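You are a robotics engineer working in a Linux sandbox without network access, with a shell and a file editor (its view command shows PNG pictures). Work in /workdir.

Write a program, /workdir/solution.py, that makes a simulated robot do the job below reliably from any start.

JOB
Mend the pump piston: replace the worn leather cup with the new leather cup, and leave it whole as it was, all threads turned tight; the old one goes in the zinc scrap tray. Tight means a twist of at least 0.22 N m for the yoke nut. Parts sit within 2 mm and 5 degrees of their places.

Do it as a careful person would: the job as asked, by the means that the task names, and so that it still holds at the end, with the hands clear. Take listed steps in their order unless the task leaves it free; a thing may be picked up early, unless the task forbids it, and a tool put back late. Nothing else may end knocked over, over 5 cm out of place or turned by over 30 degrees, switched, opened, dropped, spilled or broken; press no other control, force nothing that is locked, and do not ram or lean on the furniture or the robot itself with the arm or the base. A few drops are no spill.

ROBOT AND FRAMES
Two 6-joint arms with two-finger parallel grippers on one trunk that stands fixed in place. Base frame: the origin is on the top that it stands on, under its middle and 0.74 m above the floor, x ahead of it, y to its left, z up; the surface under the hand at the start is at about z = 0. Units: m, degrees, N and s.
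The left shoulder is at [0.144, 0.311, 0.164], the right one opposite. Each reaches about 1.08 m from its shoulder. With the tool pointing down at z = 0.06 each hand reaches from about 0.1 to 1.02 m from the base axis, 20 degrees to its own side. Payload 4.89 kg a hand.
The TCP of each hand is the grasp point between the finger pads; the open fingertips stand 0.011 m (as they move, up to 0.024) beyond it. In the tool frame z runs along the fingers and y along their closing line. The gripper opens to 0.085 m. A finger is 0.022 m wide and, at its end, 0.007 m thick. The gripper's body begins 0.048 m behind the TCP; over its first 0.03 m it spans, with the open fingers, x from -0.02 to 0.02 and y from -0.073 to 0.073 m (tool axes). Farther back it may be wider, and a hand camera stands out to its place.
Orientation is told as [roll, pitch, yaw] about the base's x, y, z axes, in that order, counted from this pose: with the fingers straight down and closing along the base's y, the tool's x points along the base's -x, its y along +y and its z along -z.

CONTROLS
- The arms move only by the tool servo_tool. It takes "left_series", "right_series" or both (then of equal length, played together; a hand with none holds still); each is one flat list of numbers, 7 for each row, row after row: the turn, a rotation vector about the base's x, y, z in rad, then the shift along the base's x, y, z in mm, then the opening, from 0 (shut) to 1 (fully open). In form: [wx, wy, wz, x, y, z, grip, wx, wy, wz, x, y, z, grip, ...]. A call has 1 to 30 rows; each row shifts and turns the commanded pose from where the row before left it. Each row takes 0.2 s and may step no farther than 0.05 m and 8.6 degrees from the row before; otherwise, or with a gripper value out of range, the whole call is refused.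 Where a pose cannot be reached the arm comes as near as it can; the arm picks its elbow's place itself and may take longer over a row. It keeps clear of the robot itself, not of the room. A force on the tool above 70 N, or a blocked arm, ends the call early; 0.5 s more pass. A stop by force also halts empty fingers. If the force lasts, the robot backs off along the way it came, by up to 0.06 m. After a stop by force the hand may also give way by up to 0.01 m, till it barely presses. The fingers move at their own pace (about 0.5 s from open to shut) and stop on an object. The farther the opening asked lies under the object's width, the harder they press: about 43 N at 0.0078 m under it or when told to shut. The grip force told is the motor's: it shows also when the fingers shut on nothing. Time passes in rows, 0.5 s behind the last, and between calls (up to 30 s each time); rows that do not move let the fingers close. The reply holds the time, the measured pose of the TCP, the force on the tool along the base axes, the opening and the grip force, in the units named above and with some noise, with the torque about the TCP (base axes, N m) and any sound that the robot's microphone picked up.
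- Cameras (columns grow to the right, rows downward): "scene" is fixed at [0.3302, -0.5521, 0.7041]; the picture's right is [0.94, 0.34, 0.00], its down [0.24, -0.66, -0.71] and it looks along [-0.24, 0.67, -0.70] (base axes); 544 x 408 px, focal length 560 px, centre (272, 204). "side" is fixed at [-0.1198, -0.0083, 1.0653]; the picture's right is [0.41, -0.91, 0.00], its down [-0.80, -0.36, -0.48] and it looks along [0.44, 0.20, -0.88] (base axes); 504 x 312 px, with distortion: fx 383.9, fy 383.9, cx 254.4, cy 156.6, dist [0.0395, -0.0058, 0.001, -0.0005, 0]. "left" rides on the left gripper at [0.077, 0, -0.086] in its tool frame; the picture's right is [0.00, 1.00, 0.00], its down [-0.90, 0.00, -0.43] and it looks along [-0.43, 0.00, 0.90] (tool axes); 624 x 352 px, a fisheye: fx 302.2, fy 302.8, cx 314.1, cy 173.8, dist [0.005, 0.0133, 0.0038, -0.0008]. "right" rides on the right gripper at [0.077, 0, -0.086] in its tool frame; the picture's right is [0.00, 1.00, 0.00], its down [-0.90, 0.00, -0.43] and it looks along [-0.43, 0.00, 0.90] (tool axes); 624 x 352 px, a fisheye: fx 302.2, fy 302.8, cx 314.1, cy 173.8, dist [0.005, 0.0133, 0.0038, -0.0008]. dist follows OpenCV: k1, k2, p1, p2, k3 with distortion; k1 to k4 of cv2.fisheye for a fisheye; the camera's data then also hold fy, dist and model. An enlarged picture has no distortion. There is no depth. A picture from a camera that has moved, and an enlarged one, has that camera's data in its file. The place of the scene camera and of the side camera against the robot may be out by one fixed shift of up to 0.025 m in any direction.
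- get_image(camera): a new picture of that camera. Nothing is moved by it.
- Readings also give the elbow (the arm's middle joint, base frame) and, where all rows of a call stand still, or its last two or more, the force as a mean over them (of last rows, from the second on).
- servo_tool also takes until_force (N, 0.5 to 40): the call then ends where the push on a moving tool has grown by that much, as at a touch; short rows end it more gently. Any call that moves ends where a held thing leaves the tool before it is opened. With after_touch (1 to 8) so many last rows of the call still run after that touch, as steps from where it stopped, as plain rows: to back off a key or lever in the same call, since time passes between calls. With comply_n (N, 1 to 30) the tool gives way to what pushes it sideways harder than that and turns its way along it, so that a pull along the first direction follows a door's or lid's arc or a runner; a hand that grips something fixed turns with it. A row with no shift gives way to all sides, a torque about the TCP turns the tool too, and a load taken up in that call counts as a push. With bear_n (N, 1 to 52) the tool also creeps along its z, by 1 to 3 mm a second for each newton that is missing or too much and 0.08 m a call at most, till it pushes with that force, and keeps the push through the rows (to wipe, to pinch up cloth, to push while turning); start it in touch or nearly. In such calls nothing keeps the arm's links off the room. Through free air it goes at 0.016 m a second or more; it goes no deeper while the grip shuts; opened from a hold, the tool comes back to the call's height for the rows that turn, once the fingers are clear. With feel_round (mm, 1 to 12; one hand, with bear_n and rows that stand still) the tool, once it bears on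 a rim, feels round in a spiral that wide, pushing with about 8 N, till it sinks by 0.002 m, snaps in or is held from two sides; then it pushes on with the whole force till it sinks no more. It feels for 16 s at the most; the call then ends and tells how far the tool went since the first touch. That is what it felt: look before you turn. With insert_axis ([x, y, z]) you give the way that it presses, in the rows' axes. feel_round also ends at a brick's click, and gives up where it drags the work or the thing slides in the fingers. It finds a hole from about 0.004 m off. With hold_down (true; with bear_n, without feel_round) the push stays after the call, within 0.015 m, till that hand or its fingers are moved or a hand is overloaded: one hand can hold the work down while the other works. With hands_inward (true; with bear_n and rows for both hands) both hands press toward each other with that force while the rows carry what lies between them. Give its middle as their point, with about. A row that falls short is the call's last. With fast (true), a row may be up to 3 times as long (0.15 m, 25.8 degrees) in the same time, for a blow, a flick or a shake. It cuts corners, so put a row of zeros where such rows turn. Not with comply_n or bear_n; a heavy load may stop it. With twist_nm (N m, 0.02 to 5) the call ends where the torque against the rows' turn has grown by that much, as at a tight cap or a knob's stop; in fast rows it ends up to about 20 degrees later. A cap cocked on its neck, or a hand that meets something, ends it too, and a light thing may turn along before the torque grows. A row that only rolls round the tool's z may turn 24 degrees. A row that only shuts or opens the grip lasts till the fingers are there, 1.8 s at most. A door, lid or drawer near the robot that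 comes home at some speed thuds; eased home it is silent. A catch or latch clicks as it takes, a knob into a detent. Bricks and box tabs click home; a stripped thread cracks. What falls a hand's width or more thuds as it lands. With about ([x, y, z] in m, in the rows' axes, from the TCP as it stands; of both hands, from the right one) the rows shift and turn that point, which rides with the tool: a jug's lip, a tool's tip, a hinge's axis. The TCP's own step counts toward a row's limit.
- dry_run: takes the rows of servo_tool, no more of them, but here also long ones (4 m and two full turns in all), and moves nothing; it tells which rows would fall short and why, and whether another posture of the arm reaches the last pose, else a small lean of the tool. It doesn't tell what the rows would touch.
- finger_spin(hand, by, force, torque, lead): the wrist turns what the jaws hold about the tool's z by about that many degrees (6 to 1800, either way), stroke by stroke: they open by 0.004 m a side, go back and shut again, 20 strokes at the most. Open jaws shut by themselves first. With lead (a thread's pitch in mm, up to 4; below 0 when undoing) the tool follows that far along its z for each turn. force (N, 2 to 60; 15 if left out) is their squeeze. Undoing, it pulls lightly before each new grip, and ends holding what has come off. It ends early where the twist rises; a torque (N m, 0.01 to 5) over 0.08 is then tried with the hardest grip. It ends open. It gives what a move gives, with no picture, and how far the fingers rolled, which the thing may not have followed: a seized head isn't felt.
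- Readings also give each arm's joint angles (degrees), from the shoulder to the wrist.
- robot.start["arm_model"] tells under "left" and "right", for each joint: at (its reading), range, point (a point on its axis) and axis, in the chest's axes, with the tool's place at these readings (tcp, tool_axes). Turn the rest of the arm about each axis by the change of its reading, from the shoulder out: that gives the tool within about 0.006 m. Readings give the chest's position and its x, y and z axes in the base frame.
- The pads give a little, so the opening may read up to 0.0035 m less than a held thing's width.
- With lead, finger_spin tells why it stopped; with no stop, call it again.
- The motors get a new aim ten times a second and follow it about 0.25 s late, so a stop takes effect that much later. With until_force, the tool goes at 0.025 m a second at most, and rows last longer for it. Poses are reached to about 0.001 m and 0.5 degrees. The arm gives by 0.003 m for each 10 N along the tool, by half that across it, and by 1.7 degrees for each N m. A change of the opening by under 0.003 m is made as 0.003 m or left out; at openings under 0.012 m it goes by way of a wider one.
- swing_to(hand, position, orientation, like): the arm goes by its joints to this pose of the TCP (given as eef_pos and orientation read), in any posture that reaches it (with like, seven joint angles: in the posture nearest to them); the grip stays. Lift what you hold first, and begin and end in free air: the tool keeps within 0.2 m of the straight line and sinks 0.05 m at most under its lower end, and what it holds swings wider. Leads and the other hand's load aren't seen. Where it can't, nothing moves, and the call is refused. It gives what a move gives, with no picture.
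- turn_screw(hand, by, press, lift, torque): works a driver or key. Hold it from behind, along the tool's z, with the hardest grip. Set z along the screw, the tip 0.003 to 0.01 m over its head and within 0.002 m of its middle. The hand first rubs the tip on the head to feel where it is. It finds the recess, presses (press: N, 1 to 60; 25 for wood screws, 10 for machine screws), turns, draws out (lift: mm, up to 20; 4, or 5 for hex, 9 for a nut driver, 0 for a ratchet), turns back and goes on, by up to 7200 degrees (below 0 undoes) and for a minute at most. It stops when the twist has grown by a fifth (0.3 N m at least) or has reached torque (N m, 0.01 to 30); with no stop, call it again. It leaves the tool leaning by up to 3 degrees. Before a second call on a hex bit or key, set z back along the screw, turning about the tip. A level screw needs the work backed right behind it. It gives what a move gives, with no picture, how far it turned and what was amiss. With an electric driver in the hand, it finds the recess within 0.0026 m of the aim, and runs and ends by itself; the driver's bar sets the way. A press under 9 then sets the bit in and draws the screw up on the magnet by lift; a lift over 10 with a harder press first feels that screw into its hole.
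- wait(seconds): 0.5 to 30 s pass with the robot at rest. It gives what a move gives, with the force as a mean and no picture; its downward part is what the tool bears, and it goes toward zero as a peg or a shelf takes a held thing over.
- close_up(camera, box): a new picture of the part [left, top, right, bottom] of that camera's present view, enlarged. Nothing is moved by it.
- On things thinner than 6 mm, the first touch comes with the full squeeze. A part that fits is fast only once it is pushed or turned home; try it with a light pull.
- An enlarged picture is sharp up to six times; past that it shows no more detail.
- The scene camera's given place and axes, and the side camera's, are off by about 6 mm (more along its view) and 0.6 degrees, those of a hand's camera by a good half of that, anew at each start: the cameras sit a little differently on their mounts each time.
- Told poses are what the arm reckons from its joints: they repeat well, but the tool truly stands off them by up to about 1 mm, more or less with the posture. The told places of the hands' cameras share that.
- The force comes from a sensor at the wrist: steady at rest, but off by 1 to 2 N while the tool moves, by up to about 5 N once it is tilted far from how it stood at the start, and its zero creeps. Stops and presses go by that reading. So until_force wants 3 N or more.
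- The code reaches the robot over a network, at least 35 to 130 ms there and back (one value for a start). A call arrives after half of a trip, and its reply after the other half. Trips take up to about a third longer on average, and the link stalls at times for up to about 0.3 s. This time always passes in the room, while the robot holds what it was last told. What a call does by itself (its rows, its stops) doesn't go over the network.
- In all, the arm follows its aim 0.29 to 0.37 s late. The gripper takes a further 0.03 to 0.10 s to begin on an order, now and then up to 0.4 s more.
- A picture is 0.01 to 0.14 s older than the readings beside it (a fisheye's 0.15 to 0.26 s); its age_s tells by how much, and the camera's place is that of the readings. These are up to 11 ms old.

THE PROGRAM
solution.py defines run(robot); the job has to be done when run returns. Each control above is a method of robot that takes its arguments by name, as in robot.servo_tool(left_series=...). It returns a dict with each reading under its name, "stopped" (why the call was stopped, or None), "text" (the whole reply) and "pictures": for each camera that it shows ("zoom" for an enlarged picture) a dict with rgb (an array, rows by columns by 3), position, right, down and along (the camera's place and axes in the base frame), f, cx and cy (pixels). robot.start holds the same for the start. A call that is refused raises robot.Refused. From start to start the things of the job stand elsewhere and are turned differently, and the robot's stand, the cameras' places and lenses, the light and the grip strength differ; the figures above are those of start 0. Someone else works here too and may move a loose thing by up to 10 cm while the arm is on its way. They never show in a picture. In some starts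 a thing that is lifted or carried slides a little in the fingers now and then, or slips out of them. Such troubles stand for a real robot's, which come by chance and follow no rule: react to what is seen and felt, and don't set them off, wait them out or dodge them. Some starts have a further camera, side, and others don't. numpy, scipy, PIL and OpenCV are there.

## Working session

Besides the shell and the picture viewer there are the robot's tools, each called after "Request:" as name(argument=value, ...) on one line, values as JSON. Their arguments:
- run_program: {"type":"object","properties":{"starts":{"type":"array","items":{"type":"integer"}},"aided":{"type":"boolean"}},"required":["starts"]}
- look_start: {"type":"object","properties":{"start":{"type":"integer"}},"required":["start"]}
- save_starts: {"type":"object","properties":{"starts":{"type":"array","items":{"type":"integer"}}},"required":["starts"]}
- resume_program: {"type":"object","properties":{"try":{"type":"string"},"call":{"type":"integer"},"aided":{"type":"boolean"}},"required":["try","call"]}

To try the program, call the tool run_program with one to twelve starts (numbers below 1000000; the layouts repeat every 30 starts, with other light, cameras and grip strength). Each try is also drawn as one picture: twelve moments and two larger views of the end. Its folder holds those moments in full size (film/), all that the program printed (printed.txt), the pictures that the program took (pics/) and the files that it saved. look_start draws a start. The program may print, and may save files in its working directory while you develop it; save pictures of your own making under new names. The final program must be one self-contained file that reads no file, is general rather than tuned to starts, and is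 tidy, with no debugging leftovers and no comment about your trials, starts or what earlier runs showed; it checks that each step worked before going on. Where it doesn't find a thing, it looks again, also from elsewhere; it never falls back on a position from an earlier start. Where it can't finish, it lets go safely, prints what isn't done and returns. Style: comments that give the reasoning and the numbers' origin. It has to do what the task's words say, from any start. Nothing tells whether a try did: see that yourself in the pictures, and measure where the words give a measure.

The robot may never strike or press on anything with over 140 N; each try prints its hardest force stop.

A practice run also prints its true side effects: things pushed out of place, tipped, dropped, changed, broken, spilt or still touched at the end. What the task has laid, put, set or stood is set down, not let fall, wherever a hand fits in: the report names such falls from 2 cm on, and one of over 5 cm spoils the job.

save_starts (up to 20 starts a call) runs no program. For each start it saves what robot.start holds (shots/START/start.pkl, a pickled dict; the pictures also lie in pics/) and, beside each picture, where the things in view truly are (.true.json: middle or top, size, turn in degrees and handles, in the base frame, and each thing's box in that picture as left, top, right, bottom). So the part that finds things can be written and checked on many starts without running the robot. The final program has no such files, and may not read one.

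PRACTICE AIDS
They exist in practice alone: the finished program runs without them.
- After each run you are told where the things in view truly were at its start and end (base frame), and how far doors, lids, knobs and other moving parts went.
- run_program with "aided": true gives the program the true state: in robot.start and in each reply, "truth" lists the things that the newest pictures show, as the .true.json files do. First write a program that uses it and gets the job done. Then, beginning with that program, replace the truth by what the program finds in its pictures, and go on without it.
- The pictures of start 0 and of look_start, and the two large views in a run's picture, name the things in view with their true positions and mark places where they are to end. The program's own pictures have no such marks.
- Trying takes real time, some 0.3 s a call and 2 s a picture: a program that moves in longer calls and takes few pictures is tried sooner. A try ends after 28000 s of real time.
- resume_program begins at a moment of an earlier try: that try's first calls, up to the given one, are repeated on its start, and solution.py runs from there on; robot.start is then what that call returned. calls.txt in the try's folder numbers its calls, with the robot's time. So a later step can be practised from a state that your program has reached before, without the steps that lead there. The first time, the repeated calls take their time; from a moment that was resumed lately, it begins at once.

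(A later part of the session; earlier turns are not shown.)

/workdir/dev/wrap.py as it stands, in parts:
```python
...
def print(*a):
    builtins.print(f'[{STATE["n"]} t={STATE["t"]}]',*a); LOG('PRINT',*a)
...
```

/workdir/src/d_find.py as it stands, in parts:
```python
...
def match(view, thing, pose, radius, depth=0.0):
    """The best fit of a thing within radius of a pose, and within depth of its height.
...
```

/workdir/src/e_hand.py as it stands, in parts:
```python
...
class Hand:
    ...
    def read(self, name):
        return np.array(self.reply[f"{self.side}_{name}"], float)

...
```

```bash
cd /workdir && cut -c1-230 runs/049_start5/printed.txt | head -40; echo; cut -c1-230 runs/049_start35/printed.txt | head -30; ls dev
```

```text
[60 t=157.2] fell short [ 1.95e-01 -3.60e-02  2.42e-01  2.00e-01 -6.44e+01  5.21e+01]
[85 t=180.1] 0 n0.1 2 24 45 12 56 64 73 [-14]
[102 t=196.4] 1 n-13.0 37 60 82 [-15]
[119 t=212.9] 2 n-14.2 28 72 88 [-16]
[146 t=241.5] 3 n-15.2 4 0 -4 22 44 68 76 [-14]
[181 t=275.3] 4 n-13.4 -5 -3 5 9 9 -2 7 -7 -5 17 11 19 13 -5 7 0 20 29 23 65 92 [-33]
[198 t=291.8] 5 n-32.1 57 74 90 [-34]
[245 t=341.0] 6 n-32.8 31 36 29 25 29 26 25 21 14 16 15 3 8 1 2 3 -2 -5 -19 -13 -14 -14 4 26 54 67 86 [-33]
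[262 t=357.2] 7 n-32.6 65 85 93 [-34]
[279 t=373.6] 8 n-32.6 27 86 101 [-34]
cpu 67 robot 373.6

[59 t=157.4] fell short [ 1.95e-01 -3.60e-02  2.44e-01  1.00e-01 -6.47e+01  5.23e+01]
[85 t=180.9] 0 n0.3 5 5 14 17 23 51 69 66 [-14]
[102 t=197.1] 1 n-13.8 17 69 79 [-16]
[119 t=213.4] 2 n-14.7 51 71 89 [-16]
[154 t=249.2] 3 n-15.3 -3 2 5 3 5 5 6 6 5 6 6 52 12 59 82 [-22]
[171 t=265.2] 4 n-20.9 50 73 78 [-22]
[188 t=281.3] 5 n-20.9 61 43 82 [-22]
[223 t=318.0] 6 n-21.2 4 8 5 0 -1 -9 -4 -19 -16 -15 -7 11 30 53 78 [-22]
[240 t=334.2] 7 n-21.1 45 64 80 [-22]
[257 t=350.4] 8 n-21.1 27 73 78 [-23]
cpu 69 robot 350.4
M.pkl
b2.py
base.py
bench.py
cam4.npy
cases.pkl
dims.py
e1.py
e10.py
e2.py
e3.py
e4.py
e5.py
e6.py
e7.py
e8.py
e9.py
epi.py
lib.py
r.py
resume.py
s1.py
s2.py
s3.py
s4.py
scases.pkl
sub.py
t1.py
t10.py
t2.py
t3.py
t4.py
t5.py
t6.py
t7.py
t8.py
t9.py
tort.py
tp.py
v1.py
v2.py
wrap.py
x.py
x1.py
x2.py
x3.py
```

```bash
cd /workdir && cat > dev/margin.py <<'E'
import re,sys,glob,os
for d in sorted(sum([glob.glob('/workdir/runs/'+a+'*') for a in sys.argv[1:]],[])):
    try: L=open(d+'/log.txt').read().split('\n')
    except Exception: continue
    i=[k for k,l in enumerate(L) if l.startswith('## start_nut')]
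    if not i: continue
    fits=[];cur=None
    for l in L[i[-1]:]:
        if l.startswith('## check_tray'): break
        if l.startswith('## on_piston'): fits.append(None)
        m=re.match(r'\s+best_fit (\S+) \[(.*?)\] \[(.*?)\]',l)
        if m and fits: fits[-1]=(float(m[2].split(',')[2]),float(m[3].split(',')[2]))
    fits=[f for f in fits if f]
    if len(fits)<2: continue
    w=lambda a:(a+90)%180-90
    e=fits[0][1]+90
    print(os.path.basename(d),'z',[f[0] for f in fits],'rel',[round(w(f[1]-e)) for f in fits[1:]])
E
python dev/margin.py 03 040 041 042 043 048 | tail -50; sed -n 1,420p src/f_job.py | grep -n "def on_piston" -A32
```

```text
033_start16 z [98.2, 89.4, 89.1, 89.6] rel [4, -10, -9]
033_start64 z [98.0, 89.5, 89.5, 89.8] rel [5, -3, -3]
035_start60 z [98.9, 89.6, 89.5, 89.6] rel [13, -4, -4]
036_start65 z [98.5, 89.3, 89.2, 89.8] rel [7, -4, -5]
036_start66 z [98.2, 89.4, 89.2, 89.4] rel [14, -4, -5]
036_start67 z [98.6, 89.4, 89.2, 89.3] rel [11, -5, -5]
036_start68 z [98.7, 89.0, 89.8, 90.2] rel [-4, -6, -7]
036_start72 z [98.1, 89.5, 89.2, 89.6] rel [13, -3, -4]
036_start77 z [98.5, 89.5, 89.2, 89.4] rel [12, -8, -7]
036_start78 z [98.9, 89.5, 89.3, 90.0] rel [15, -5, -5]
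036_start90 z [98.0, 89.3, 89.1, 89.3] rel [-3, -24, -23]
038_start13 z [98.5, 89.8, 89.5, 89.7] rel [6, -3, -3]
038_start47 z [99.0, 90.0, 89.4, 89.8, 90.1] rel [10, -5, -8, -8]
038_start64 z [98.4, 89.7, 89.6, 90.0] rel [-6, -14, -15]
038_start78 z [98.5, 89.6, 89.3, 89.8] rel [1, -5, -6]
041_start13 z [98.4, 89.9, 89.2, 90.0, 89.5, 89.4, 89.9, 89.6] rel [-2, 4, -16, -14, -13, -14, -15]
042_start13 z [98.3, 90.2, 90.2] rel [15, -6]
043_start37 z [98.7, 89.7, 89.5] rel [6, -4]
048_start2 z [98.4, 90.1, 90.2, 90.4] rel [13, -17, -17]
048_start37 z [98.7, 90.0, 89.8, 89.5, 90.0] rel [9, -2, -2, -2]
048_start5 z [98.2, 90.6, 90.5, 90.6] rel [12, -17, -18]
048_start9 z [98.6, 90.1, 90.0, 90.1] rel [14, -8, -8]
264:    def on_piston(self, part):
265-        """The pose of a part that sits squarely on the piston, at any height; else None."""
266-        seat = upright(self.hand.axis, part.seat, self.piston.yaw)
267-        view = self.hand.picture(seat.apply(part.shape.middle + 0.01 * UP), part.shape.radius + 0.015)
268-        support, pose = best_fit(view, part.shape, part.turns(seat), np.outer(range(30), MM * UP), MM,
269-                                 (0.3, 0.3, 3, 2, 2, 5 if part.period else 0), part.period)
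270-        square = apart(pose.p, seat.p) < 2 * MM and pose.tilt < 6
271-        return pose if support > SURE and square else None
272-
273-    def look_in_hand(self):
274-        """Measure the grasp anew, as the part may have slid or swung. Tells whether it was seen."""
275-        hand, part, shape, grasp = self.hand, self.held, self.held.shape, self.grasp
276-        if not part.period:  # a round part's y may as well be the closing line
277-            spin = np.degrees(np.arctan2(-grasp.axes[1, 0], grasp.axes[1, 1]))
278-            grasp = grasp @ upright((0, 0), 0, spin)
279-        if part in (WORN, NEW):  # the leather is pressed oval
280-            shape = Shape(CUP * [1, min(hand.read("opening") / part.width, 1), 1])
281-        middle = grasp.apply(shape.middle)
282-        view = hand.picture(hand.pose.apply(middle), shape.radius + 0.012)
283-        swung = [hand.pose @ Pose(middle, turn(pitch=pitch))
284-                 @ Pose(grasp.p - middle, grasp.axes @ turn(yaw=spin))
285-                 for pitch in range(-30, 31, 5) for spin in ((-10, 0, 10) if part.period else (0,))]
286-        across, _, up = hand.pose.axes.T
287-        support, pose = best_fit(view, shape, swung, grid(12 * MM, MM, across, up), MM,
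288-                                 (3, 3, 3, 3, 3, 3), part.period)
289-        if support > 0.55:  # the fingers hide some of the edges
290-            self.grasp = hand.pose.inverse() @ pose
291-        return support > 0.55
292-
293-    # Carrying
294-
295-    def close_on(self, part, pose):
296-        """Grip the part that lies between the fingers at this pose."""
```

```bash
cd /workdir && cat src/f_job.py
```

```text
# ---------------------------------------------------------------------------------------------
# Looking, reaching and carrying
# ---------------------------------------------------------------------------------------------

# Places from which a hand camera sees the working patch; leaning the hand by 25 degrees would
# point the camera straight down. From each, fingers and tall things hide another part of the bench.
OUTLOOKS = [place(xy, HIGH, pitch=pitch) for xy, pitch in (
    ((0.3, 0.05), 20), ((0.3, -0.1), 32), ((0.3, 0.13), 32), ((0.44, 0), 15), ((0.22, 0), 15))]

GENTLY = {"until_force": 4, "step": 3 * MM}  # just over the force sensor's drift in motion

# How far the hand may lean about its closing line to stand a fallen part up again. Toward the
# camera's side (below 0) the camera would come too near the bench beyond that.
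LEANS = np.arange(-40, 81, 10)


def askew(part, axes):
    """The angle by which a part is off its right way up. The worn cup may lie either way."""
    tilt = Pose(None, axes).tilt
    return min(tilt, 180 - tilt) if part is WORN else tilt


def extent(part, pose, grasp):
    """From where to where a part reaches along the closing line of a hand at the pose grasp."""
    along = (grasp.inverse() @ pose).apply(part.shape.points)[:, 1]
    return along.min(), along.max()


def grasps(part, pose):
    """The poses of the hand in which the fingers could close on a part that lies at this pose."""
    standing = pose.tilt < 35
    found = [pose @ upright((0, 0), part.grip, yaw)  # along its axis, as it goes onto the piston
             for yaw in range(0, 360, 90 if part.period else 20) if standing]
    bearing = np.degrees(np.arctan2(pose.axes[1, 2], pose.axes[0, 2]))
    for yaw, lean in product(range(0, 360, 15), LEANS):  # from all sides, 11 mm up the pads
        grasp = Pose(pose.apply(part.waist * UP), turn(0, lean, bearing + yaw))
        if not standing or (grasp.inverse() @ pose).tilt > 15:
            found.append(grasp @ upright((0, np.mean(extent(part, pose, grasp))), 0.011))
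    # Where the fingertips would touch the bench, the hand stays back along its own axis.
    tips = np.array([(x, y, -TIP) for x in (-0.011, 0.011) for y in (-0.03, 0.03)])
    return [grasp @ upright((0, 0), max(MM - grasp.apply(tips)[:, 2].min(), 0) / grasp.axes[2, 2])
            for grasp in found]


def awkwardness(part, pose, grasp):
    """Best is a grasp that needs no second one, then one that lets the part be stood up."""
    held = grasp.axes.T @ pose.axes
    remaining = min(askew(part, turn(pitch=lean) @ held) for lean in LEANS)
    # Unless the pads close across its axis, or from end to end of a metal part, it will swivel.
    along = abs(held[1, 2])
    swivel = along if part in (WORN, NEW) else min(along, np.hypot(*held[1, :2]))
    off_lugs = part.period and abs(held[1, 1]) < 0.7
    return (2 * (askew(part, held) > 12) + remaining / 40 + 4 * swivel + grasp.tilt / 100
            + 0.1 * off_lugs)


class Workplace:
    """Both hands, what is known of the things, and the means to find and to carry them."""

    def __init__(self, robot):
        self.robot = robot
        self.hand, self.idle = Hand(robot, "right"), Hand(robot, "left")
        self.stack = [WORN, RING, NUT]  # the parts on the piston, from the bottom up
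        self.piston = None              # its pose; the yaw is that of the nut
        self.where = {}                 # the poses of the loose things, as last seen
        self.bare = np.zeros(Overhead.SIZE[::-1], bool)  # what has been seen to be bare bench
        self.scout = None               # the hand that saw it so,
        self.earlier = {}               # and its pictures, by outlook
        self.tour = deque(enumerate(OUTLOOKS))
        self.blocked = []               # places at which the hand has met something
        self.held = None                # the part in the fingers,
        self.grasp = None               # and its pose in the hand's frame

    # Moving

    def feel(self, *way, **options):
        """A move of the working hand that may end at a touch; tells whether it did."""
        stop = self.hand.move(*way, **options)
        if self.held and not self.hand.holding:
            part, self.held = self.held, None
            raise Setback(f"the {part.name} has left the fingers")
        return bool(stop)

    def go(self, *way, **options):
        """A move that ought to meet nothing."""
        if self.feel(*way, **options):
            self.blocked.append(self.hand.aim)
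            raise Setback("the hand was stopped on its way")

    def travel(self, end):
        self.go(*self.hand.way_to(end), pause=2)  # a picture is up to 0.26 s old: stand still first

    def come_back(self):
        """Bring the hand over the piston, from where all the longer ways begin."""
        if self.piston:
            hub = self.over_piston(self.hand.aim[5])
            if np.linalg.norm((hub - self.hand.aim)[:3]) > 0.05 and self.hand.reaches(hub):
                self.travel(hub)

    def over_piston(self, yaw):
        axis = self.piston.p if self.hand.axis is None else self.hand.axis
        heading = self.hand.heading(axis)
        return place(axis, TRAVEL, np.clip(yaw, heading - 100, heading + 100))

    def use(self, hand):
        """Make this the working hand, with the other arm parked."""
        if hand is not self.hand:
            self.come_back()
            self.go(*self.hand.way_round(PARKED))
            self.hand, self.idle = hand, self.hand
            self.go(*hand.way_round(30))

    def hands_for(self, *points):
        """The hands to ask. An arm is cramped within 0.25 m of its foot, so there it comes last."""
        return sorted([self.hand, self.idle],
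                      key=lambda hand: min(apart(point, hand.foot) for point in points) < 0.25)

    def arrange(self, hands, options, room):
        """Ask the hands in turn for one of the options (cost, pose of the hand, opening): first
        for a good one with room for later corrections, then for any that will do."""
        for (margin, leeway), hand in product(((1.5, 6 * MM), (6, 2 * MM)), hands):
            self.use(hand)
            if hand.axis is None:
                self.calibrate()
            if hand.aim[2] > TRAVEL + 0.05:
                self.come_back()
            where = self.choose(options, room, margin, leeway)
            if where is not None:
                return where
        raise OutOfReach("no arm reaches the place")

    def choose(self, options, room, margin, leeway):
        """The place of the cheapest option in reach, if that is within a margin of the best."""
        shifts = leeway * np.r_[np.eye(6)[:2], -np.eye(6)[:2]]
        hand, ranked, refused = self.hand, [], []
        for cost, pose, opening in options:
            where = hand.place_of(pose)
            if abs(where[5] - hand.heading(where)) < WRIST_RANGE:
                cost += hand.crowding(pose, opening, room) + abs(where[5] - hand.aim[5]) / 3000
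                ranked.append((cost + sum(alike(where, met, 50) for met in self.blocked), where))
        ranked.sort(key=lambda item: item[0])
        for cost, where in ranked:
            if cost >= ranked[0][0] + margin:
                break
            if not any(alike(where, other, 5 + len(refused) / 4) for other in refused):
                if all(hand.reaches(where + shift) for shift in shifts):
                    return where
                refused.append(where)
        return None

    def solids(self, without=None):
        """The job's own things as (shape, pose)."""
        loose = [(thing.shape, pose) for thing, pose in self.where.items() if thing is not without]
        return [(VICE, upright(self.piston.p)), (piston(self.stack).shape, self.piston)] + loose

    def room(self):
        return Room(self.bare, [(POST, ORIGIN)] + self.solids())

    # Looking

    def judge(self, view, thing, fit, sure=SURE):
        """The pose of a fit, or None if that isn't the thing."""
        support, pose = fit
        if support < sure or (isinstance(thing, Part) and not has_colour(view, thing, pose)):
            return None
        # Before its calibration a camera's height may be out by over 1 cm.
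        on_bench = self.hand.axis is None or abs(pose.p[2]) < 2.5 * MM or thing is TRAY
        return upright(pose.p, 0, pose.yaw) if on_bench and pose.tilt < 4 else pose

    def look(self, thing, guess, radius=12 * MM):
        """The thing's pose from an enlarged picture, or None if it isn't near the guess."""
        view = self.hand.picture(guess.apply(thing.shape.middle), thing.shape.radius + radius)
        depth = 15 * MM if self.hand.axis is None else 5 * MM
        return self.judge(view, thing, match(view, thing, guess, radius, depth))

    def look_for_fallen(self, part, point):
        """The pose of a part that has fallen to this point, or None."""
        view = self.hand.picture(point, part.shape.radius + 0.028)
        fit = match_fallen(view, part, point)
        # Since something has appeared here, less support than usual will do for a plain pose.
        pose = self.judge(view, part, fit, SURE - 0.08)
        if fit.support < 0.7 and self.room().at(point[None])[0] < part.shape.radius:
            propped = match_fallen(view, part, point, STUD_TOP)
            gap = self.room().at(propped.pose.apply(part.shape.points)).min()
            if propped.support > fit.support + 0.05 and gap < 0.015:
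                pose = self.judge(view, part, propped) or pose
        return pose

    def outlooks(self):
        """Go to each outlook in turn; yields its number and the picture taken there."""
        if self.hand.aim[2] < HIGH - 0.05:
            self.come_back()
        if not self.held:
            self.use(self.scout or self.hand)
            self.hand.opening = WIDE_OPEN
        for number, outlook in self.tour:
            if self.hand.reaches(outlook):
                self.travel(outlook)
                yield number, Overhead(self.hand.picture())

    def map_bench(self):
        """Note which of the bench is bare, and keep the pictures to compare later ones with."""
        self.scout = self.hand
        for number, overhead in self.outlooks():
            if not self.earlier:  # what was found before the calibration is a little off
                self.where = {thing: self.look(thing, pose, 0.02) or pose
                              for thing, pose in self.where.items()}
            self.earlier[number] = overhead
            self.bare |= overhead.bare | overhead.near(self.solids(), 12 * MM)  # with shadows

    def sightings(self, thing):
        """Look for a thing in one likely place after the other; yields what each look finds."""
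        may_have_fallen = isinstance(thing, Part) and self.earlier
        for number, overhead in self.outlooks():
            for guess in overhead.guesses(thing)[:3]:
                yield self.look(thing, guess)
            if may_have_fallen and number in self.earlier:
                # A part on its side is easily taken for something else. So it only counts where
                # there was room for it, and where most of what it covers looks new.
                known = self.solids(TRAY)[2:] + [(piston([WORN, RING, NUT]).shape, self.piston)]
                new = overhead.change(self.earlier[number]) * self.bare
                new[overhead.near(known, 3 * MM)] = 0
                for point in islice(overhead.peaks(new, 0.015, 0.25), 5):
                    pose = self.look_for_fallen(thing, point)
                    if pose and np.mean(new[overhead.covered(thing.shape, pose)] > 0) > 0.55:
                        yield pose
        for side in (-60, 60) if may_have_fallen else ():  # it may hang askew on the piston
            self.travel(self.over_piston(self.hand.heading(self.piston.p) + side))
            yield self.look_for_fallen(thing, self.piston.p + STUD_TOP * UP)

    def find(self, thing):
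        pose = next(filter(None, self.sightings(thing)), None)
        if pose is None:
            raise OutOfReach(f"the {thing.name} is not to be seen")
        return pose

    def calibrate(self):
        """Learn how the camera sits on this hand, and where the piston's axis is.

        An error in the camera's place turns with the hand while the piston stays, so pictures
        from three sides and two heights tell the one from the other.
        """
        hand, whole, views, fits = self.hand, piston(self.stack), [], []
        hand.opening = WIDE_OPEN
        for z, yaw in ((0.21, 90), (TRAVEL, 90), (TRAVEL, 0), (TRAVEL, -90), (0.21, -90)):
            self.travel(place(self.piston.p, z, hand.heading(self.piston.p) + yaw))
            views.append(hand.picture(self.piston.apply(whole.shape.middle), 0.06))
            fits.append(match(views[-1], whole, self.piston, 25 * MM, 15 * MM))
        weights = np.repeat([fit.support ** 4 for fit in fits], 3)
        equations = np.concatenate([np.c_[np.eye(3)[:, :2], -view.told.axes] for view in views])
        seen = np.concatenate([fit.pose.p for fit in fits])
        x = np.linalg.lstsq(equations * weights[:, None], seen * weights, rcond=None)[0]
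        for view in views:
            view.mount = Pose(x[2:], np.eye(3))
        guess = upright(x, 0, max(fits, key=lambda fit: fit.support).pose.yaw)
        support, pose = refine(views, whole.shape, guess,
                               (3, 3, 0.2, 0, 0, 3 if whole.period else 0), (3, 0.4))
        if support < 0.75 * SURE:  # brass shows little against brass and new leather
            raise Setback("the pictures of the piston do not agree")
        self.piston = upright(pose.p, 0, pose.yaw)
        hand.mount, hand.axis = views[0].mount, self.piston.p

    def on_piston(self, part):
        """The pose of a part that sits squarely on the piston, at any height; else None."""
        seat = upright(self.hand.axis, part.seat, self.piston.yaw)
        view = self.hand.picture(seat.apply(part.shape.middle + 0.01 * UP), part.shape.radius + 0.015)
        support, pose = best_fit(view, part.shape, part.turns(seat), np.outer(range(30), MM * UP), MM,
                                 (0.3, 0.3, 3, 2, 2, 5 if part.period else 0), part.period)
        square = apart(pose.p, seat.p) < 2 * MM and pose.tilt < 6
        return pose if support > SURE and square else None

    def look_in_hand(self):
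        """Measure the grasp anew, as the part may have slid or swung. Tells whether it was seen."""
        hand, part, shape, grasp = self.hand, self.held, self.held.shape, self.grasp
        if not part.period:  # a round part's y may as well be the closing line
            spin = np.degrees(np.arctan2(-grasp.axes[1, 0], grasp.axes[1, 1]))
            grasp = grasp @ upright((0, 0), 0, spin)
        if part in (WORN, NEW):  # the leather is pressed oval
            shape = Shape(CUP * [1, min(hand.read("opening") / part.width, 1), 1])
        middle = grasp.apply(shape.middle)
        view = hand.picture(hand.pose.apply(middle), shape.radius + 0.012)
        swung = [hand.pose @ Pose(middle, turn(pitch=pitch))
                 @ Pose(grasp.p - middle, grasp.axes @ turn(yaw=spin))
                 for pitch in range(-30, 31, 5) for spin in ((-10, 0, 10) if part.period else (0,))]
        across, _, up = hand.pose.axes.T
        support, pose = best_fit(view, shape, swung, grid(12 * MM, MM, across, up), MM,
                                 (3, 3, 3, 3, 3, 3), part.period)
        if support > 0.55:  # the fingers hide some of the edges
            self.grasp = hand.pose.inverse() @ pose
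        return support > 0.55

    # Carrying

    def close_on(self, part, pose):
        """Grip the part that lies between the fingers at this pose."""
        self.hand.fingers(part.squeeze)
        self.hand.send(self.hand.still(3))  # leather takes a moment to settle between the pads
        if not self.hand.holding:
            raise Setback(f"the fingers have not closed on the {part.name}")
        grasp = self.hand.pose.inverse() @ pose
        centring = grasp.apply(part.shape.middle) * [0, 1, 0]
        self.held, self.grasp = part, Pose(grasp.p - centring, grasp.axes)

    def let_go(self):
        self.held = None
        self.hand.fingers(self.hand.read("opening") + 0.013)

    def pick_up(self, part, bound_for):
        """Take a loose part, if possible with a hand that has room where it is bound for."""
        pose = self.where.pop(part)

        def opening(grasp):
            return np.ptp(extent(part, pose, grasp)) + 0.015

        options = [(awkwardness(part, pose, grasp), grasp, opening(grasp))
                   for grasp in grasps(part, pose)]
        where = self.arrange(self.hands_for(pose.p, bound_for), options, self.room())
        hand = self.hand
        hand.opening = opening(frame(where))
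        self.travel(changed(where, dz=0.065))
        # It may have been moved meanwhile: look from above, and again with the fingers round it.
        for guard in ({"until_force": 6}, GENTLY):
            pose, spot = self.look(part, pose, 15 * MM), pose.apply(part.shape.middle)
            if pose is None:
                pose = self.look_for_fallen(part, spot)
                if pose:
                    self.where[part] = pose
                else:  # it may have been mistaken for something else: look from elsewhere first
                    self.tour.rotate(-1)
                raise Setback(f"the {part.name} does not lie as it was last seen")
            grasp = max(grasps(part, pose), key=lambda g: np.sum(g.axes * frame(where).axes))
            self.go(hand.place_of(grasp, where[5]), pause=2, **guard)
        self.close_on(part, pose)
        self.go(changed(hand.aim, dz=0.04), until_force=20)

    def set_down(self, where, spot):
        """Lay the held part on a spot, with the hand turned as at this place, and let go.
        Returns the pose in which the part is then seen, or None if it has toppled."""
        hand, part = self.hand, self.held
        self.travel(changed(where, dz=0.045))
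        self.look_in_hand()
        axes = frame(where).axes @ self.grasp.axes
        if Pose(None, axes).tilt < 8:
            axes = turn(yaw=Pose(None, axes).yaw)
        end = hand.place_of(part.shape.resting(axes, spot) @ self.grasp.inverse(), where[5])
        if not self.feel(changed(end, dz=7 * MM), until_force=5):
            self.feel(changed(end, dz=-8 * MM), **GENTLY)
        elif hand.aim[2] > end[2] + 12 * MM:
            self.blocked.append(hand.aim)
            raise Setback(f"something is in the way of the {part.name}")
        pose = hand.pose @ self.grasp
        self.let_go()
        self.go(changed(hand.aim, dz=0.06), step=0.02, pause=2)
        if pose.tilt < 45:  # it rocks down onto its foot
            pose = upright(pose.p, spot[2], pose.yaw)
        return self.look(part, pose, 15 * MM)

    def put_aside(self):
        """Set the held part on a bare spot near the piston, as nearly upright as the hand can."""
        part, room, opening = self.held, self.room(), self.hand.read("opening") + 0.013
        # A good spot is near the piston, has room for the fingers, and is not by an arm's foot.
        spots = self.piston.p + grid(0.3, 0.02)
        feet = np.min([np.linalg.norm((spots - hand.foot)[:, :2], axis=1)
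                       for hand in (self.hand, self.idle)], axis=0)
        costs = (np.linalg.norm(spots - self.piston.p, axis=1) / 0.5
                 - np.minimum(room.at(spots), 0.065) / 0.04 - np.minimum(feet, 0.3) / 0.15)
        best = min(LEANS, key=lambda lean: askew(part, turn(pitch=lean) @ self.grasp.axes))
        options = []
        for lean, yaw in product(LEANS[(LEANS * best >= 0) & (np.abs(LEANS) <= abs(best))],
                                 range(0, 360, 30)):
            axes = turn(0, lean, yaw) @ self.grasp.axes
            tilt = askew(part, axes)
            pose = part.shape.resting(axes, np.zeros(3)) @ self.grasp.inverse()
            for i in np.argsort(costs)[:100]:
                cost = costs[i] + abs(lean) / 100 + min(tilt, part.tipping) / 25
                if tilt > part.tipping:  # it will lie again: leave room to take it the other way
                    again = Pose(pose.p + spots[i], turn(0, -40 * np.sign(best), yaw))
                    cost += 3 + 2 * (tilt > 125) + min(self.hand.crowding(again, opening, room), 3)
                options.append((cost, Pose(pose.p + spots[i], pose.axes), opening))
        where = self.arrange([self.hand], options, room)
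        spot = (frame(where) @ self.grasp).apply(part.shape.middle) * [1, 1, 0]
        try:
            pose = self.set_down(where, spot)
        except Setback:
            if self.held:  # whatever it met there, the next try is to go elsewhere
                row, column = np.rint(3 * room.cells(spot[None])[0, :2]).astype(int)
                self.bare[row - 15:row + 15, column - 15:column + 15] = False
            raise
        if pose:
            self.where[part] = pose

    def track_down(self, part):
        """Find a part that has gone astray: it may have fallen onto the piston or the bench."""
        if part is self.held or part in self.stack or part in self.where:
            return
        if apart(self.hand.aim, self.piston.p) < 0.1 and all(part.seat > p.seat for p in self.stack):
            self.hand.opening = WIDE_OPEN
            self.travel(self.over_piston(self.hand.aim[5]))
            pose = self.on_piston(part)
            if pose:
                self.stack.append(part)
                self.piston = upright(self.piston.p, 0, pose.yaw)
                return
        self.where[part] = self.find(part)

    def fetch(self, part):
        """Get a loose part squarely into the fingers, standing it up first if it has fallen."""
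        for _ in range(5):  # from upside down it takes two moves, from a tight spot one more
            self.pick_up(part, self.piston.p)
            if self.grasp.tilt < 12:
                return
            self.put_aside()
            if part not in self.where:
                self.where[part] = self.find(part)
        raise Setback(f"the {part.name} could not be stood up")
```

```bash
cd /workdir && cat src/b_shapes.py src/c_vision.py src/d_find.py
```

```text
# ---------------------------------------------------------------------------------------------
# Models of the things
# ---------------------------------------------------------------------------------------------

def loft(rings):
    """Outward-facing quads between successive rings of points; the last ring joins the first."""
    a = np.asarray(rings, float)
    b = np.roll(a, -1, axis=0)
    return np.stack([a, np.roll(a, -1, axis=1), np.roll(b, -1, axis=1), b], 2).reshape(-1, 4, 3)


def lathe(profile, sides=32):
    """A turned solid from its closed, anticlockwise (radius, height) profile."""
    angle = np.arange(sides) * 2 * np.pi / sides
    return loft([np.c_[r * np.cos(angle), r * np.sin(angle), np.full(sides, z)]
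                 for r, z in profile])


def block(half_x, half_y, profile):
    """A block with round corners: a turned solid with its quarters drawn apart."""
    angle = np.radians(np.arange(15, 360, 30))
    arc = np.c_[np.cos(angle), np.sin(angle)] / np.cos(angle[0])
    return loft([np.c_[r * arc + (r > 0) * np.sign(arc) * [half_x, half_y], np.full(12, z)]
                 for r, z in profile])


def box(half_x, y_from, y_to, top):
    profile = [(0, 0), (1, 0), (1, top), (0, top)]
    return block(half_x - 1, (y_to - y_from) / 2 - 1, profile) + [0, (y_from + y_to) / 2, 0]


class Shape:
    """A solid made of quads (given in mm); it tells which of its edges a camera would see."""

    def __init__(self, *solids):
        quads = np.concatenate(solids) * MM
        normals = np.cross(quads[:, 2] - quads[:, 0], quads[:, 3] - quads[:, 1])
        solid = np.linalg.norm(normals, axis=1) > 1e-12
        self.quads, self.normals = quads[solid], unit(normals[solid])
        self.points = np.unique(self.quads.reshape(-1, 3).round(7), axis=0)
        self.middle = (self.points.min(0) + self.points.max(0)) / 2
        self.radius = np.linalg.norm(self.points - self.middle, axis=1).max()
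        faces = {}
        for index, quad in enumerate(self.quads.round(7).tolist()):
            for a, b in zip(quad, quad[1:] + quad[:1]):
                if a != b:
                    faces.setdefault(tuple(sorted((tuple(a), tuple(b)))), []).append(index)
        self.ends = np.array([edge for edge, pair in faces.items() if len(pair) == 2])
        self.sides = np.array([pair for pair in faces.values() if len(pair) == 2])
        # Faces that meet at over 40 degrees differ enough in shade to show a line.
        self.crease = np.prod(self.normals[self.sides], axis=1).sum(1) < np.cos(np.radians(40))

    def edges(self, pose, eye, count=320):
        """Up to count points on the visible creases and outline, and the edges' directions."""
        eye = pose.inverse().apply(eye)
        front = ((eye - self.quads[:, 0]) * self.normals).sum(1) > 0
        facing = front[self.sides].sum(1)
        ends = self.ends[(facing == 1) | (self.crease & (facing == 2))]
        along = ends[:, 1] - ends[:, 0]
        length = np.linalg.norm(along, axis=1)
        run = np.cumsum(length)
        marks = (np.arange(count) + 0.5) * run[-1] / count
        edge = np.searchsorted(run, marks)
        points = ends[edge, 1] - along[edge] * ((run[edge] - marks) / length[edge])[:, None]
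        # A point is hidden if, seen from the eye, it is a positive mix of a triangle's corners
        # whose shares add up to more than one.
        quads = self.quads[front] - eye
        triangles = np.concatenate([quads[:, :3], quads[:, [0, 2, 3]]])
        triangles = triangles[np.abs(np.linalg.det(triangles)) > 1e-13]
        shares = (points - eye) @ np.linalg.inv(triangles)
        seen = ~((shares.min(2) > -1e-9) & (shares.sum(2) > 1.001)).any(0)
        return points[seen], unit(along[edge][seen])

    def lowest(self, pose):
        return pose.apply(self.points)[:, 2].min()

    def resting(self, axes, spot):
        """The pose with these axes that has its middle over a spot and just touches its level."""
        x, y, _ = axes @ self.middle
        return Pose(spot - [x, y, (self.points @ axes[2]).min()], axes)


def yoke_nut():
    """A twelve-sided nut that carries two lugs with a pin between them, along its y."""
    body = lathe([(5.3, 0), (18, 0), (18, 16), (5.3, 16)], 12)
    lug = block(5.4, 1.4, [(0, 16), (1.5, 16), (1.5, 38.9), (1.1, 39.6), (0.4, 40), (0, 40)])
    pin = lathe([(0, -11), (3.95, -11), (3.95, 11), (0, 11)], 16) @ turn(roll=90).T
    return np.concatenate([body, lug + [0, 13.8, 0], lug - [0, 13.8, 0], pin + [0, 0, 33]])


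# Tests on a colour's warmth and lightness against the bench's (see tint), set about half way
# between the values of the thing and of the bench.
def is_warm(warmth, lightness):
    return warmth > 0.35


def is_dark(warmth, lightness):
    return (lightness < -0.5) & (warmth > -0.4) & (warmth < 0.35)


def is_grey(warmth, lightness):
    return (lightness > -0.8) & (warmth > -0.45) & (warmth < 0.25)


class Thing:
    """A thing's model. period is the turn about its axis after which it looks the same."""

    def __init__(self, name, solid, colour, period=0):
        self.name, self.solid, self.colour, self.period = name, solid, colour, period
        self.shape = Shape(solid)
        self.height = self.shape.points[:, 2].max()
        self.radius = np.hypot(*self.shape.points[:, :2].T).max()

    def turns(self, pose):
        """The pose, turned about the upright in small steps as far as that shows."""
        step = 10 if self.radius < 0.04 else 5
        yaws = np.arange(-self.period / 2, self.period / 2, step) if self.period else [0]
        return [Pose(pose.p, turn(yaw=yaw) @ pose.axes) for yaw in yaws]


class Part(Thing):
    """A part of the piston. All lengths are given in mm.

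    seat: the height of its foot in the finished piston. grip: the height of the TCP over its
    foot in a grasp from above. waist: the height at which to take it when it has fallen over.
    width: its width between the pads. squeeze: the opening asked for to carry it.
    ways: how its shape lets it lie on its side, each as a tilt and a turn about its own axis.
    """

    def __init__(self, name, solid, colour, seat, grip, waist, width, squeeze, ways, period=0):
        super().__init__(name, solid, colour, period)
        self.seat, self.grip, self.waist = seat * MM, grip * MM, waist * MM
        self.width, self.squeeze = width * MM, squeeze * MM
        self.ways = [(0, 0), (180, 0)] + ways
        # Up to this tilt it rocks back onto its foot, as its weight lies below its middle.
        self.tipping = np.degrees(np.arctan2(self.radius, 0.45 * self.height))


# Dimensions in mm, measured in enlarged pictures. Each origin is the middle of the thing's foot;
# the body's is on the bench under it.
BODY = lathe([(0, 49), (25, 49), (25, 58), (12, 58), (12, 84), (10, 86), (5, 86), (5, 100.4),
              (3.8, 101.6), (0, 101.6)])
CUP = lathe([(12.7, 0), (26.6, 0), (28.1, 8.5), (28.5, 17), (25.4, 17), (24.1, 3.8), (12.7, 3.8)])
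SPREADER = lathe([(12.4, 0), (23.5, 0), (23.5, 6), (17.45, 6), (17.45, 28), (12.4, 28)])
BOSS_TOP, STUD_TOP = 86 * MM, 102 * MM

# The fingertips stand 18 to 22 mm beyond the TCP at these widths, so with these grip heights they
# end 4 mm over what lies below: the body's flange, the cup's rim, the ring.
# Metal gets the full squeeze, the hardened worn cup some 15 N, and the soft new one some 4 N,
# which leaves it nearly round.
WORN = Part("worn leather cup", CUP, is_dark,
            seat=58, grip=22, waist=9, width=56, squeeze=50, ways=[(90, 0)])
NEW = Part("new leather cup", CUP, is_warm,
           seat=58, grip=22, waist=9, width=56, squeeze=52.5, ways=[(90, 0)])
RING = Part("spreader ring", SPREADER, is_warm,
            seat=62, grip=39, waist=23, width=35, squeeze=20, ways=[(105, 0)])
NUT = Part("yoke nut", yoke_nut(), is_grey, period=180,
           seat=90, grip=26, waist=12, width=36, squeeze=24,
           # on both lugs, on one lug, or on a flat
           ways=[(113, 0), (102, 15), (102, -15)] + [(90, spin) for spin in range(15, 180, 30)])

TRAY = Thing("scrap tray", block(47, 57, [(0, 0), (7.5, 0), (7.5, 22), (6, 22), (6, 3), (0, 3)]),
             is_grey, 180)
TRAY_FLOOR = 4 * MM

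# The vice (plate, feet, jaws, screw, tommy bar) is bolted down along the bench, round the piston.
VICE = Shape(box(29, -60, 60, 10), box(12, -82, 82, 8), box(25, -35, 35, 45),
             box(5, -85, -35, 38), box(41, -86, -77, 37))
POST = Shape(lathe([(0, 0), (60, 0), (60, 150), (0, 150)]))  # the foot of the robot's camera post


def piston(stack):
    """The body with these parts on it, as one thing."""
    solid = np.concatenate([BODY] + [part.solid + [0, 0, part.seat / MM] for part in stack])
    return Thing("piston", solid, is_warm, 180 if NUT in stack else 0)


# ---------------------------------------------------------------------------------------------
# Pictures
# ---------------------------------------------------------------------------------------------

DIRECTIONS = 12  # edge directions told apart when searching


class View:
    """A picture and its camera. mount is the camera's true pose in the frame told for it."""

    def __init__(self, picture, mount):
        self.rgb = np.asarray(picture["rgb"], np.float32)
        axes = np.stack([picture[key] for key in ("right", "down", "along")], axis=1)
        self.told = Pose(np.asarray(picture["position"], float), axes)
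        self.mount = mount
        self.focal = np.array([picture["f"], picture.get("fy", picture["f"])])
        self.centre = np.array([picture["cx"], picture["cy"]]) - 0.5
        self.fisheye = picture["dist"] if picture.get("model") == "fisheye" else None
        self.size = np.array(self.rgb.shape[1::-1])
        self.maps = {}

    @property
    def camera(self):
        return self.told @ self.mount

    def bent(self, angle):
        """The fisheye's image radius, in focal lengths, of a ray at this angle (rad)."""
        return angle * (1 + sum(k * angle ** (2 * i + 2) for i, k in enumerate(self.fisheye)))

    def project(self, points, mount=None):
        camera = self.camera if mount is None else self.told @ mount
        q = (points - camera.p) @ camera.axes
        if self.fisheye is None:
            return q[..., :2] / np.maximum(q[..., 2:], MM) * self.focal + self.centre
        angle = np.arctan2(np.linalg.norm(q[..., :2], axis=-1, keepdims=True), q[..., 2:])
        return unit(q[..., :2]) * self.bent(np.minimum(angle, 1.6)) * self.focal + self.centre

    def on_plane(self, pixels, z):
        """Where the rays through these pixels meet the level z."""
        q = (pixels - self.centre) / self.focal
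        if self.fisheye is not None:
            angles = np.linspace(0, 1.5, 300)
            radius = np.linalg.norm(q, axis=-1, keepdims=True)
            q = unit(q) * np.tan(np.interp(radius, self.bent(angles), angles))
        camera = self.camera
        rays = q @ camera.axes[:, :2].T + camera.axes[:, 2]
        return camera.p + rays * (z - camera.p[2]) / np.minimum(rays[..., 2:], -1e-3)

    def scale(self, point):
        """Pixels per metre at this point."""
        return self.focal[0] / np.linalg.norm(point - self.camera.p)

    def inside(self, pixels, margin=0):
        return ((pixels >= margin) & (pixels <= self.size - 1 - margin)).all(-1)

    def lookup(self, image, pixels, *layer):
        """The values of an image (or of layers of it) at the pixels; zero outside the picture."""
        u, v = np.moveaxis(np.clip(np.rint(pixels), 0, self.size - 1).astype(int), -1, 0)
        return image[(*layer, v, u)] * self.inside(pixels)

    def outline(self, pose, points, tangents):
        """A model's edge points in the picture, and the edges' normals there."""
        pixels = self.project(pose.apply(points))
        along = unit(self.project(pose.apply(points + 0.1 * MM * tangents)) - pixels)
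        return pixels, np.c_[-along[:, 1], along[:, 0]]

    def edge_maps(self, reach):
        """Per direction, how clearly (0 to 1) an edge runs within reach pixels of each pixel."""
        if reach not in self.maps:
            blur = max(0.7, 0.4 * reach)
            image = cv2.GaussianBlur(np.log(self.rgb + 20), (0, 0), blur)
            dv, du = np.gradient(image * (blur + 0.7), axis=(0, 1))
            uu, uv, vv = (du * du).sum(2), (du * dv).sum(2), (dv * dv).sum(2)
            disc = cv2.getStructuringElement(cv2.MORPH_ELLIPSE, (reach // 2 * 2 + 1,) * 2)
            maps = []
            for angle in np.arange(DIRECTIONS) * 2 * np.pi / DIRECTIONS:
                # Signed agreement with the direction; steps of under some 7 % in brightness fade.
                agree = ((uu - vv) * np.cos(angle) + 2 * uv * np.sin(angle)) / (uu + vv + 0.06 ** 2)
                spread = cv2.dilate(np.maximum(agree, 0).astype(np.float32) ** 2, disc)
                maps.append(cv2.GaussianBlur(spread, (0, 0), blur))
            self.maps[reach] = np.array(maps)
        return self.maps[reach]

    def covered(self, shape, pose):
        """The pixels that the model covers."""
        mask = np.zeros(self.rgb.shape[:2], np.uint8)
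        for quad in np.rint(self.project(pose.apply(shape.quads))).astype(np.int32):
            cv2.fillConvexPoly(mask, quad, 1)
        return mask > 0


def grid(radius, step, first=(1, 0, 0), second=(0, 1, 0)):
    """Shifts that fill a disc, level unless two other directions are given."""
    n = int(np.ceil(radius / step))
    a, b = np.mgrid[-n:n + 1, -n:n + 1].reshape(2, -1) * step
    keep = np.hypot(a, b) <= radius + step / 2
    return np.outer(a[keep], first) + np.outer(b[keep], second)


def search(view, shape, poses, shifts, step):
    """Slide the model from each pose by all the shifts; returns (score, pose), the best first."""
    scale = view.scale(poses[0].apply(shape.middle))
    maps = view.edge_maps(int(np.clip(round(step * scale), 1, 12)))
    found = []
    for pose in poses:
        points, tangents = shape.edges(pose, view.camera.p, 120)
        _, normals = view.outline(pose, points, tangents)
        angle = np.arctan2(normals[:, 1], normals[:, 0])
        layer = np.rint(angle * DIRECTIONS / np.pi).astype(int) % DIRECTIONS
        scores = view.lookup(maps, view.project(pose.apply(points) + shifts[:, None]), layer).mean(1)
        best = scores.argmax()
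        found.append((scores[best], Pose(pose.p + shifts[best], pose.axes)))
    return sorted(found, key=lambda item: -item[0])


def nearest_edges(view, pixels, normals, reach):
    """For each point, how far along its normal the picture's edge lies, and how clear it is."""
    offsets = np.arange(-np.ceil(reach) - 1.5, np.ceil(reach) + 1.6, 0.5)
    line = pixels[:, None] + offsets[:, None] * normals[:, None]
    sideways = (normals[:, ::-1] * [1, -1])[:, None]
    profile = np.mean([cv2.remap(view.rgb, (line + k * sideways).astype(np.float32), None,
                                 cv2.INTER_LINEAR, borderMode=cv2.BORDER_REPLICATE)
                       for k in (-2, -1, 0, 1, 2)], axis=0)
    slope = np.linalg.norm(ndimage.gaussian_filter1d(profile, 2.0, 1, 1, mode="nearest"), axis=2)
    contrast = slope / (profile.mean(2) + 20)
    before, here, after = slope[:, :-2], slope[:, 1:-1], slope[:, 2:]
    # 0.02 per half pixel is a few times the slope that grain and wood figure give.
    clear = (contrast ** 2 / (contrast ** 2 + 0.02 ** 2))[:, 1:-1] * ((here > before) & (here >= after))
    best = (clear * np.exp(-0.5 * (offsets[1:-1] / reach) ** 2)).argmax(1)
    before, here, after, clear = (a[np.arange(len(best)), best] for a in (before, here, after, clear))
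    peak = np.clip(0.25 * (after - before) / np.maximum(2 * here - before - after, 1e-6), -0.25, 0.25)
    return offsets[best + 1] + peak, clear * view.inside(pixels, 2)


Fit = namedtuple("Fit", "support pose")


def refine(views, shape, pose, slack, mount_slack=(0, 0)):
    """Pull the model's edges onto those in the pictures, by robust least squares.

    slack says how uncertain the pose is: x, y, z in mm, then turns about these axes. With
    mount_slack (mm, degrees) the views' common camera mount is corrected too. The result's
    support is the share of the model's edges that the pictures confirm.
    """
    sigma = np.r_[slack, np.repeat(mount_slack, 3)] * np.tile(np.repeat([MM, np.pi / 180], 3), 2)
    free = np.flatnonzero(sigma)
    start, first_mount = pose, views[0].mount
    x = np.zeros(12)

    def pixels_at(view, points, x):
        return view.project(start.nudged(x[:6]).apply(points), first_mount.nudged(x[6:]))

    for reach in np.array([2.0, 1.5, 1.2, 0.9, 0.7, 0.5, 0.5]) * max(MM, shape.radius / 50):
        rows, misses, weights, hits = [], [], [], []
        for view in views:
            points, tangents = shape.edges(pose, view.camera.p)
            pixels, normals = view.outline(pose, points, tangents)
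            span = max(2.0, reach * view.scale(pose.apply(shape.middle)))
            miss, clear = nearest_edges(view, pixels, normals, span)
            slopes = [((pixels_at(view, points, x + 1e-5 * np.eye(12)[i]) - pixels) * normals).sum(1)
                      for i in free]
            rows.append(np.transpose(slopes) * sigma[free] / 1e-5 / span)
            misses.append(miss / span)
            weights.append(clear)
            hits.append(clear * (np.abs(miss) < 0.7 * span))
        rows, misses, weights = map(np.concatenate, (rows, misses, weights))
        step = np.zeros(len(free))
        for _ in range(4):
            weighted = rows.T * (4 * weights / (1 + (2 * (misses - rows @ step)) ** 2) ** 2)
            step = np.linalg.solve(weighted @ rows + np.eye(len(free)),
                                   weighted @ misses - x[free] / sigma[free])
        x[free] += step * sigma[free]
        pose = start.nudged(x[:6])
        for view in views:
            view.mount = first_mount.nudged(x[6:])
    return Fit(float(np.concatenate(hits).mean()), pose)


# A right fit has a support of 0.7 to 0.95, a fit on something else rarely more than 0.5.
SURE = 0.6


def best_fit(view, shape, poses, shifts, step, slack, spin=False, tries=3):
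    """Search, and refine the likeliest results. spin: the turn about its own axis shows."""
    fits = [refine([view], shape, pose, slack)
            for _, pose in search(view, shape, poses, shifts, step)[:tries]]
    # Spin and distance hang on few and small edges: go over them again once the rest fits.
    pose = max(fits, key=lambda fit: fit.support).pose
    spun = [pose @ upright((0, 0), 0, yaw) for yaw in (range(-90, 90, 3) if spin else [0])]
    fits = [refine([view], shape, pose, slack)
            for _, pose in search(view, shape, spun, np.zeros((1, 3)), MM / 2)[:2]]
    return max(fits, key=lambda fit: fit.support)


def layers(view, point, shifts, heights):
    """The level shifts, repeated at these heights along the line of sight to a point."""
    ray = view.camera.p - point
    return np.concatenate([shifts + ray * height / ray[2] for height in heights])


def match(view, thing, pose, radius, depth=0.0):
    """The best fit of a thing within radius of a pose, and within depth of its height.

    An upright thing may have any yaw; one that has fallen over must lie much as the pose says.
    """
    step = max(MM, thing.radius / 40)
    if radius > 20 * step:  # narrow it down first
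        coarse = radius / 20
        pose = search(view, thing.shape, thing.turns(pose), grid(radius, coarse), coarse)[0][1]
        radius = 2 * coarse
    heights = np.linspace(-depth, depth, 1 + 2 * round(depth / (5 * MM)))
    shifts = layers(view, pose.apply(thing.shape.middle), grid(radius, step), heights)
    if pose.tilt > 0.1:
        return best_fit(view, thing.shape, [pose], shifts, step, (3, 3, 3, 5, 5, 5), thing.period)
    slack = (3, 3, 0.5 + depth / MM, 0, 0, 5 if thing.period else 0)
    return best_fit(view, thing.shape, thing.turns(pose), shifts, step, slack, thing.period)


def match_fallen(view, part, point, top=0.0):
    """The best fit of a part near the line of sight to a point: lying on the bench, or, if top
    is given, any way up on or against something that high."""
    if top:  # 240 directions of its axis, spread over a ball by the golden angle: 13 degrees apart
        tilts = np.degrees(np.arccos(np.linspace(1, -1, 240)))
        ways = [(tilt, 137.5 * i, spin) for i, tilt in enumerate(tilts)
                for spin in range(0, part.period or 1, 30)]
        slack = (5, 5, 15, 10, 10, 10)
    else:
        ways = [(tilt, bearing, spin) for tilt, spin in part.ways
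                for bearing in range(0, 360 if tilt % 180 else part.period or 1, 10)]
        slack = (5, 5, 1, 2, 2, 10)
    ray = view.camera.p - point
    spot = (point + ray * (0.02 - point[2]) / ray[2]) * [1, 1, 0]
    poses = [part.shape.resting(turn(0, tilt, bearing) @ turn(yaw=spin), spot)
             for tilt, bearing, spin in ways]
    shifts = layers(view, point, grid(0.026, 2 * MM), np.arange(0, top + MM, 0.02))
    return best_fit(view, part.shape, poses, shifts, 2 * MM, slack, part.period, 16)


def tint(rgb, bench):
    """Warmth (red against blue) and lightness as log ratios to the bench's colour.

    The bench stands in for a grey card, which takes out the camera's cast and brightness.
    """
    ratio = np.log((rgb + 10.0) / (bench + 10.0))
    return ratio[..., 0] - ratio[..., 2], ratio.mean(-1)


def has_colour(view, thing, pose):
    """Whether what stands on the bench at this pose has the thing's colour."""
    mask = view.covered(thing.shape, pose)
    return mask.any() and thing.colour(*tint(np.median(view.rgb[mask], axis=0),
                                             np.median(view.rgb[~mask], axis=0)))


class Overhead(View):
    """A wide picture, redrawn as if the camera had looked straight down.

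    It always shows the same patch of bench, all that both hands could work on, at the same scale.
    """

    LEFT, TOP, PIXEL, SIZE = -0.1, 0.55, 1.25 * MM, (600, 880)

    def __init__(self, view):
        x, y, z = view.camera.p
        super().__init__({"rgb": np.zeros((*self.SIZE[::-1], 3)), "position": (x, y, z),
                          "right": (1, 0, 0), "down": (0, -1, 0), "along": (0, 0, -1),
                          "f": z / self.PIXEL, "cx": (x - self.LEFT) / self.PIXEL,
                          "cy": (self.TOP - y) / self.PIXEL}, ORIGIN)
        self.ground = self.on_plane(np.indices(self.SIZE).T, 0)
        source = view.project(self.ground).astype(np.float32)
        self.shown = view.inside(source)
        self.rgb = cv2.remap(view.rgb, source, None, cv2.INTER_LINEAR,
                             borderMode=cv2.BORDER_REPLICATE)
        # Between the arms' feet most of what shows is bare bench.
        between = (np.abs(self.ground[..., :2] - [0.2, 0]) < [0.15, 0.3]).all(-1)
        self.bench = np.median(self.rgb[between], axis=0)
        self.warmth, self.lightness = tint(cv2.medianBlur(self.rgb, 5), self.bench)
        # The limits take in the wood's figure and soft shadows, but not white paper.
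        self.bare = (self.shown & (np.abs(self.warmth) < 0.16)
                     & (self.lightness > -0.6) & (self.lightness < 0.35))

    def peaks(self, evidence, height, least):
        """The points at this height where part-sized patches of evidence lie, the largest first."""
        evidence = (evidence * self.shown).astype(np.float32)
        while True:
            _, mass, _, pixel = cv2.minMaxLoc(cv2.GaussianBlur(evidence, (0, 0), 0.014 / self.PIXEL))
            if mass < least:
                return
            yield self.on_plane(np.array(pixel), height)
            cv2.circle(evidence, pixel, round(NEW.radius / self.PIXEL), 0, cv2.FILLED)

    def near(self, solids, margin):
        """The pixels within a margin of these solids, given as (shape, pose)."""
        covered = np.any([self.covered(shape, pose) for shape, pose in solids], axis=0)
        return ndimage.distance_transform_edt(~covered) * self.PIXEL <= margin

    def change(self, earlier):
        """How clearly (0 to 1) each pixel differs from an earlier picture from this place."""
        now, then = (cv2.GaussianBlur(np.log(view.rgb / view.bench + 0.25), (0, 0), 1)
                     for view in (self, earlier))
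        # The two may be shifted by 2 pixels, and differ by 5 % in grain and soft shadow.
        square = np.ones((5, 5))
        excess = np.maximum(now - cv2.dilate(then, square), cv2.erode(then, square) - now).max(-1)
        return np.clip((excess - 0.05) / 0.1, 0, 1)

    def guesses(self, thing):
        """Poses at which the thing may stand upright on the bench, the likeliest first."""
        if thing is TRAY:  # it has much the bench's colour, so its outline is sought everywhere
            places, radius, step = self.ground[56::112, 88::112].reshape(-1, 3), 0.1, 5 * MM
        else:  # patches of its colour that stand out from their surroundings
            local = cv2.medianBlur(self.rgb.astype(np.uint8), 81).astype(np.float32)
            contrast = np.minimum(np.hypot(*tint(self.rgb, local)) / 0.25, 1) ** 2
            evidence = contrast * thing.colour(self.warmth, self.lightness)
            places = islice(self.peaks(evidence, thing.shape.middle[2], 0.01), 24)
            radius, step = 0.024, 1.5 * MM
        found = [search(self, thing.shape, thing.turns(upright(place)), grid(radius, step), step)[0]
                 for place in places]
        return [pose for _, pose in sorted(found, key=lambda item: -item[0])]


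class Room:
    """The free space over the bench, from its bare pixels and from solids as (shape, pose)."""

    CELL = 3 * Overhead.PIXEL

    def __init__(self, bare, solids):
        # The opening drops the planks' seams. Of the other things no height is known: they are
        # taken to rise from their outline as the leaning leaflet does, up to its 0.27 m.
        clutter = ndimage.binary_opening(~bare, np.ones((4, 4)))[::3, ::3]
        inward = ndimage.distance_transform_edt(clutter) * self.CELL
        self.outward = ndimage.distance_transform_edt(~clutter) * self.CELL
        heights = clutter * np.minimum(0.03 + 1.5 * inward, 0.27)
        for shape, pose in solids:
            for quad in pose.apply(shape.quads):
                corners = np.rint(self.cells(quad)[:, 1::-1]).astype(np.int32)
                patch = cv2.fillConvexPoly(np.zeros_like(heights), corners, quad[:, 2].max())
                heights = np.maximum(heights, patch)
        free = (np.arange(90) + 0.5) * self.CELL > heights[..., None]
        self.distance = (ndimage.distance_transform_edt(free) - 0.5) * self.CELL

    def cells(self, points):
        x, y, z = points.T
        return np.c_[Overhead.TOP - y, x - Overhead.LEFT, z - self.CELL / 2] / self.CELL

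    def at(self, points):
        """The distance from each point to the nearest thing on the bench."""
        return ndimage.map_coordinates(self.distance, self.cells(points).T, order=1, mode="nearest")

    def beside(self, points):
        """As seen from above, each point's distance to the nearest thing of unknown shape."""
        return ndimage.map_coordinates(self.outward, self.cells(points).T[:2], order=1, mode="nearest")
```

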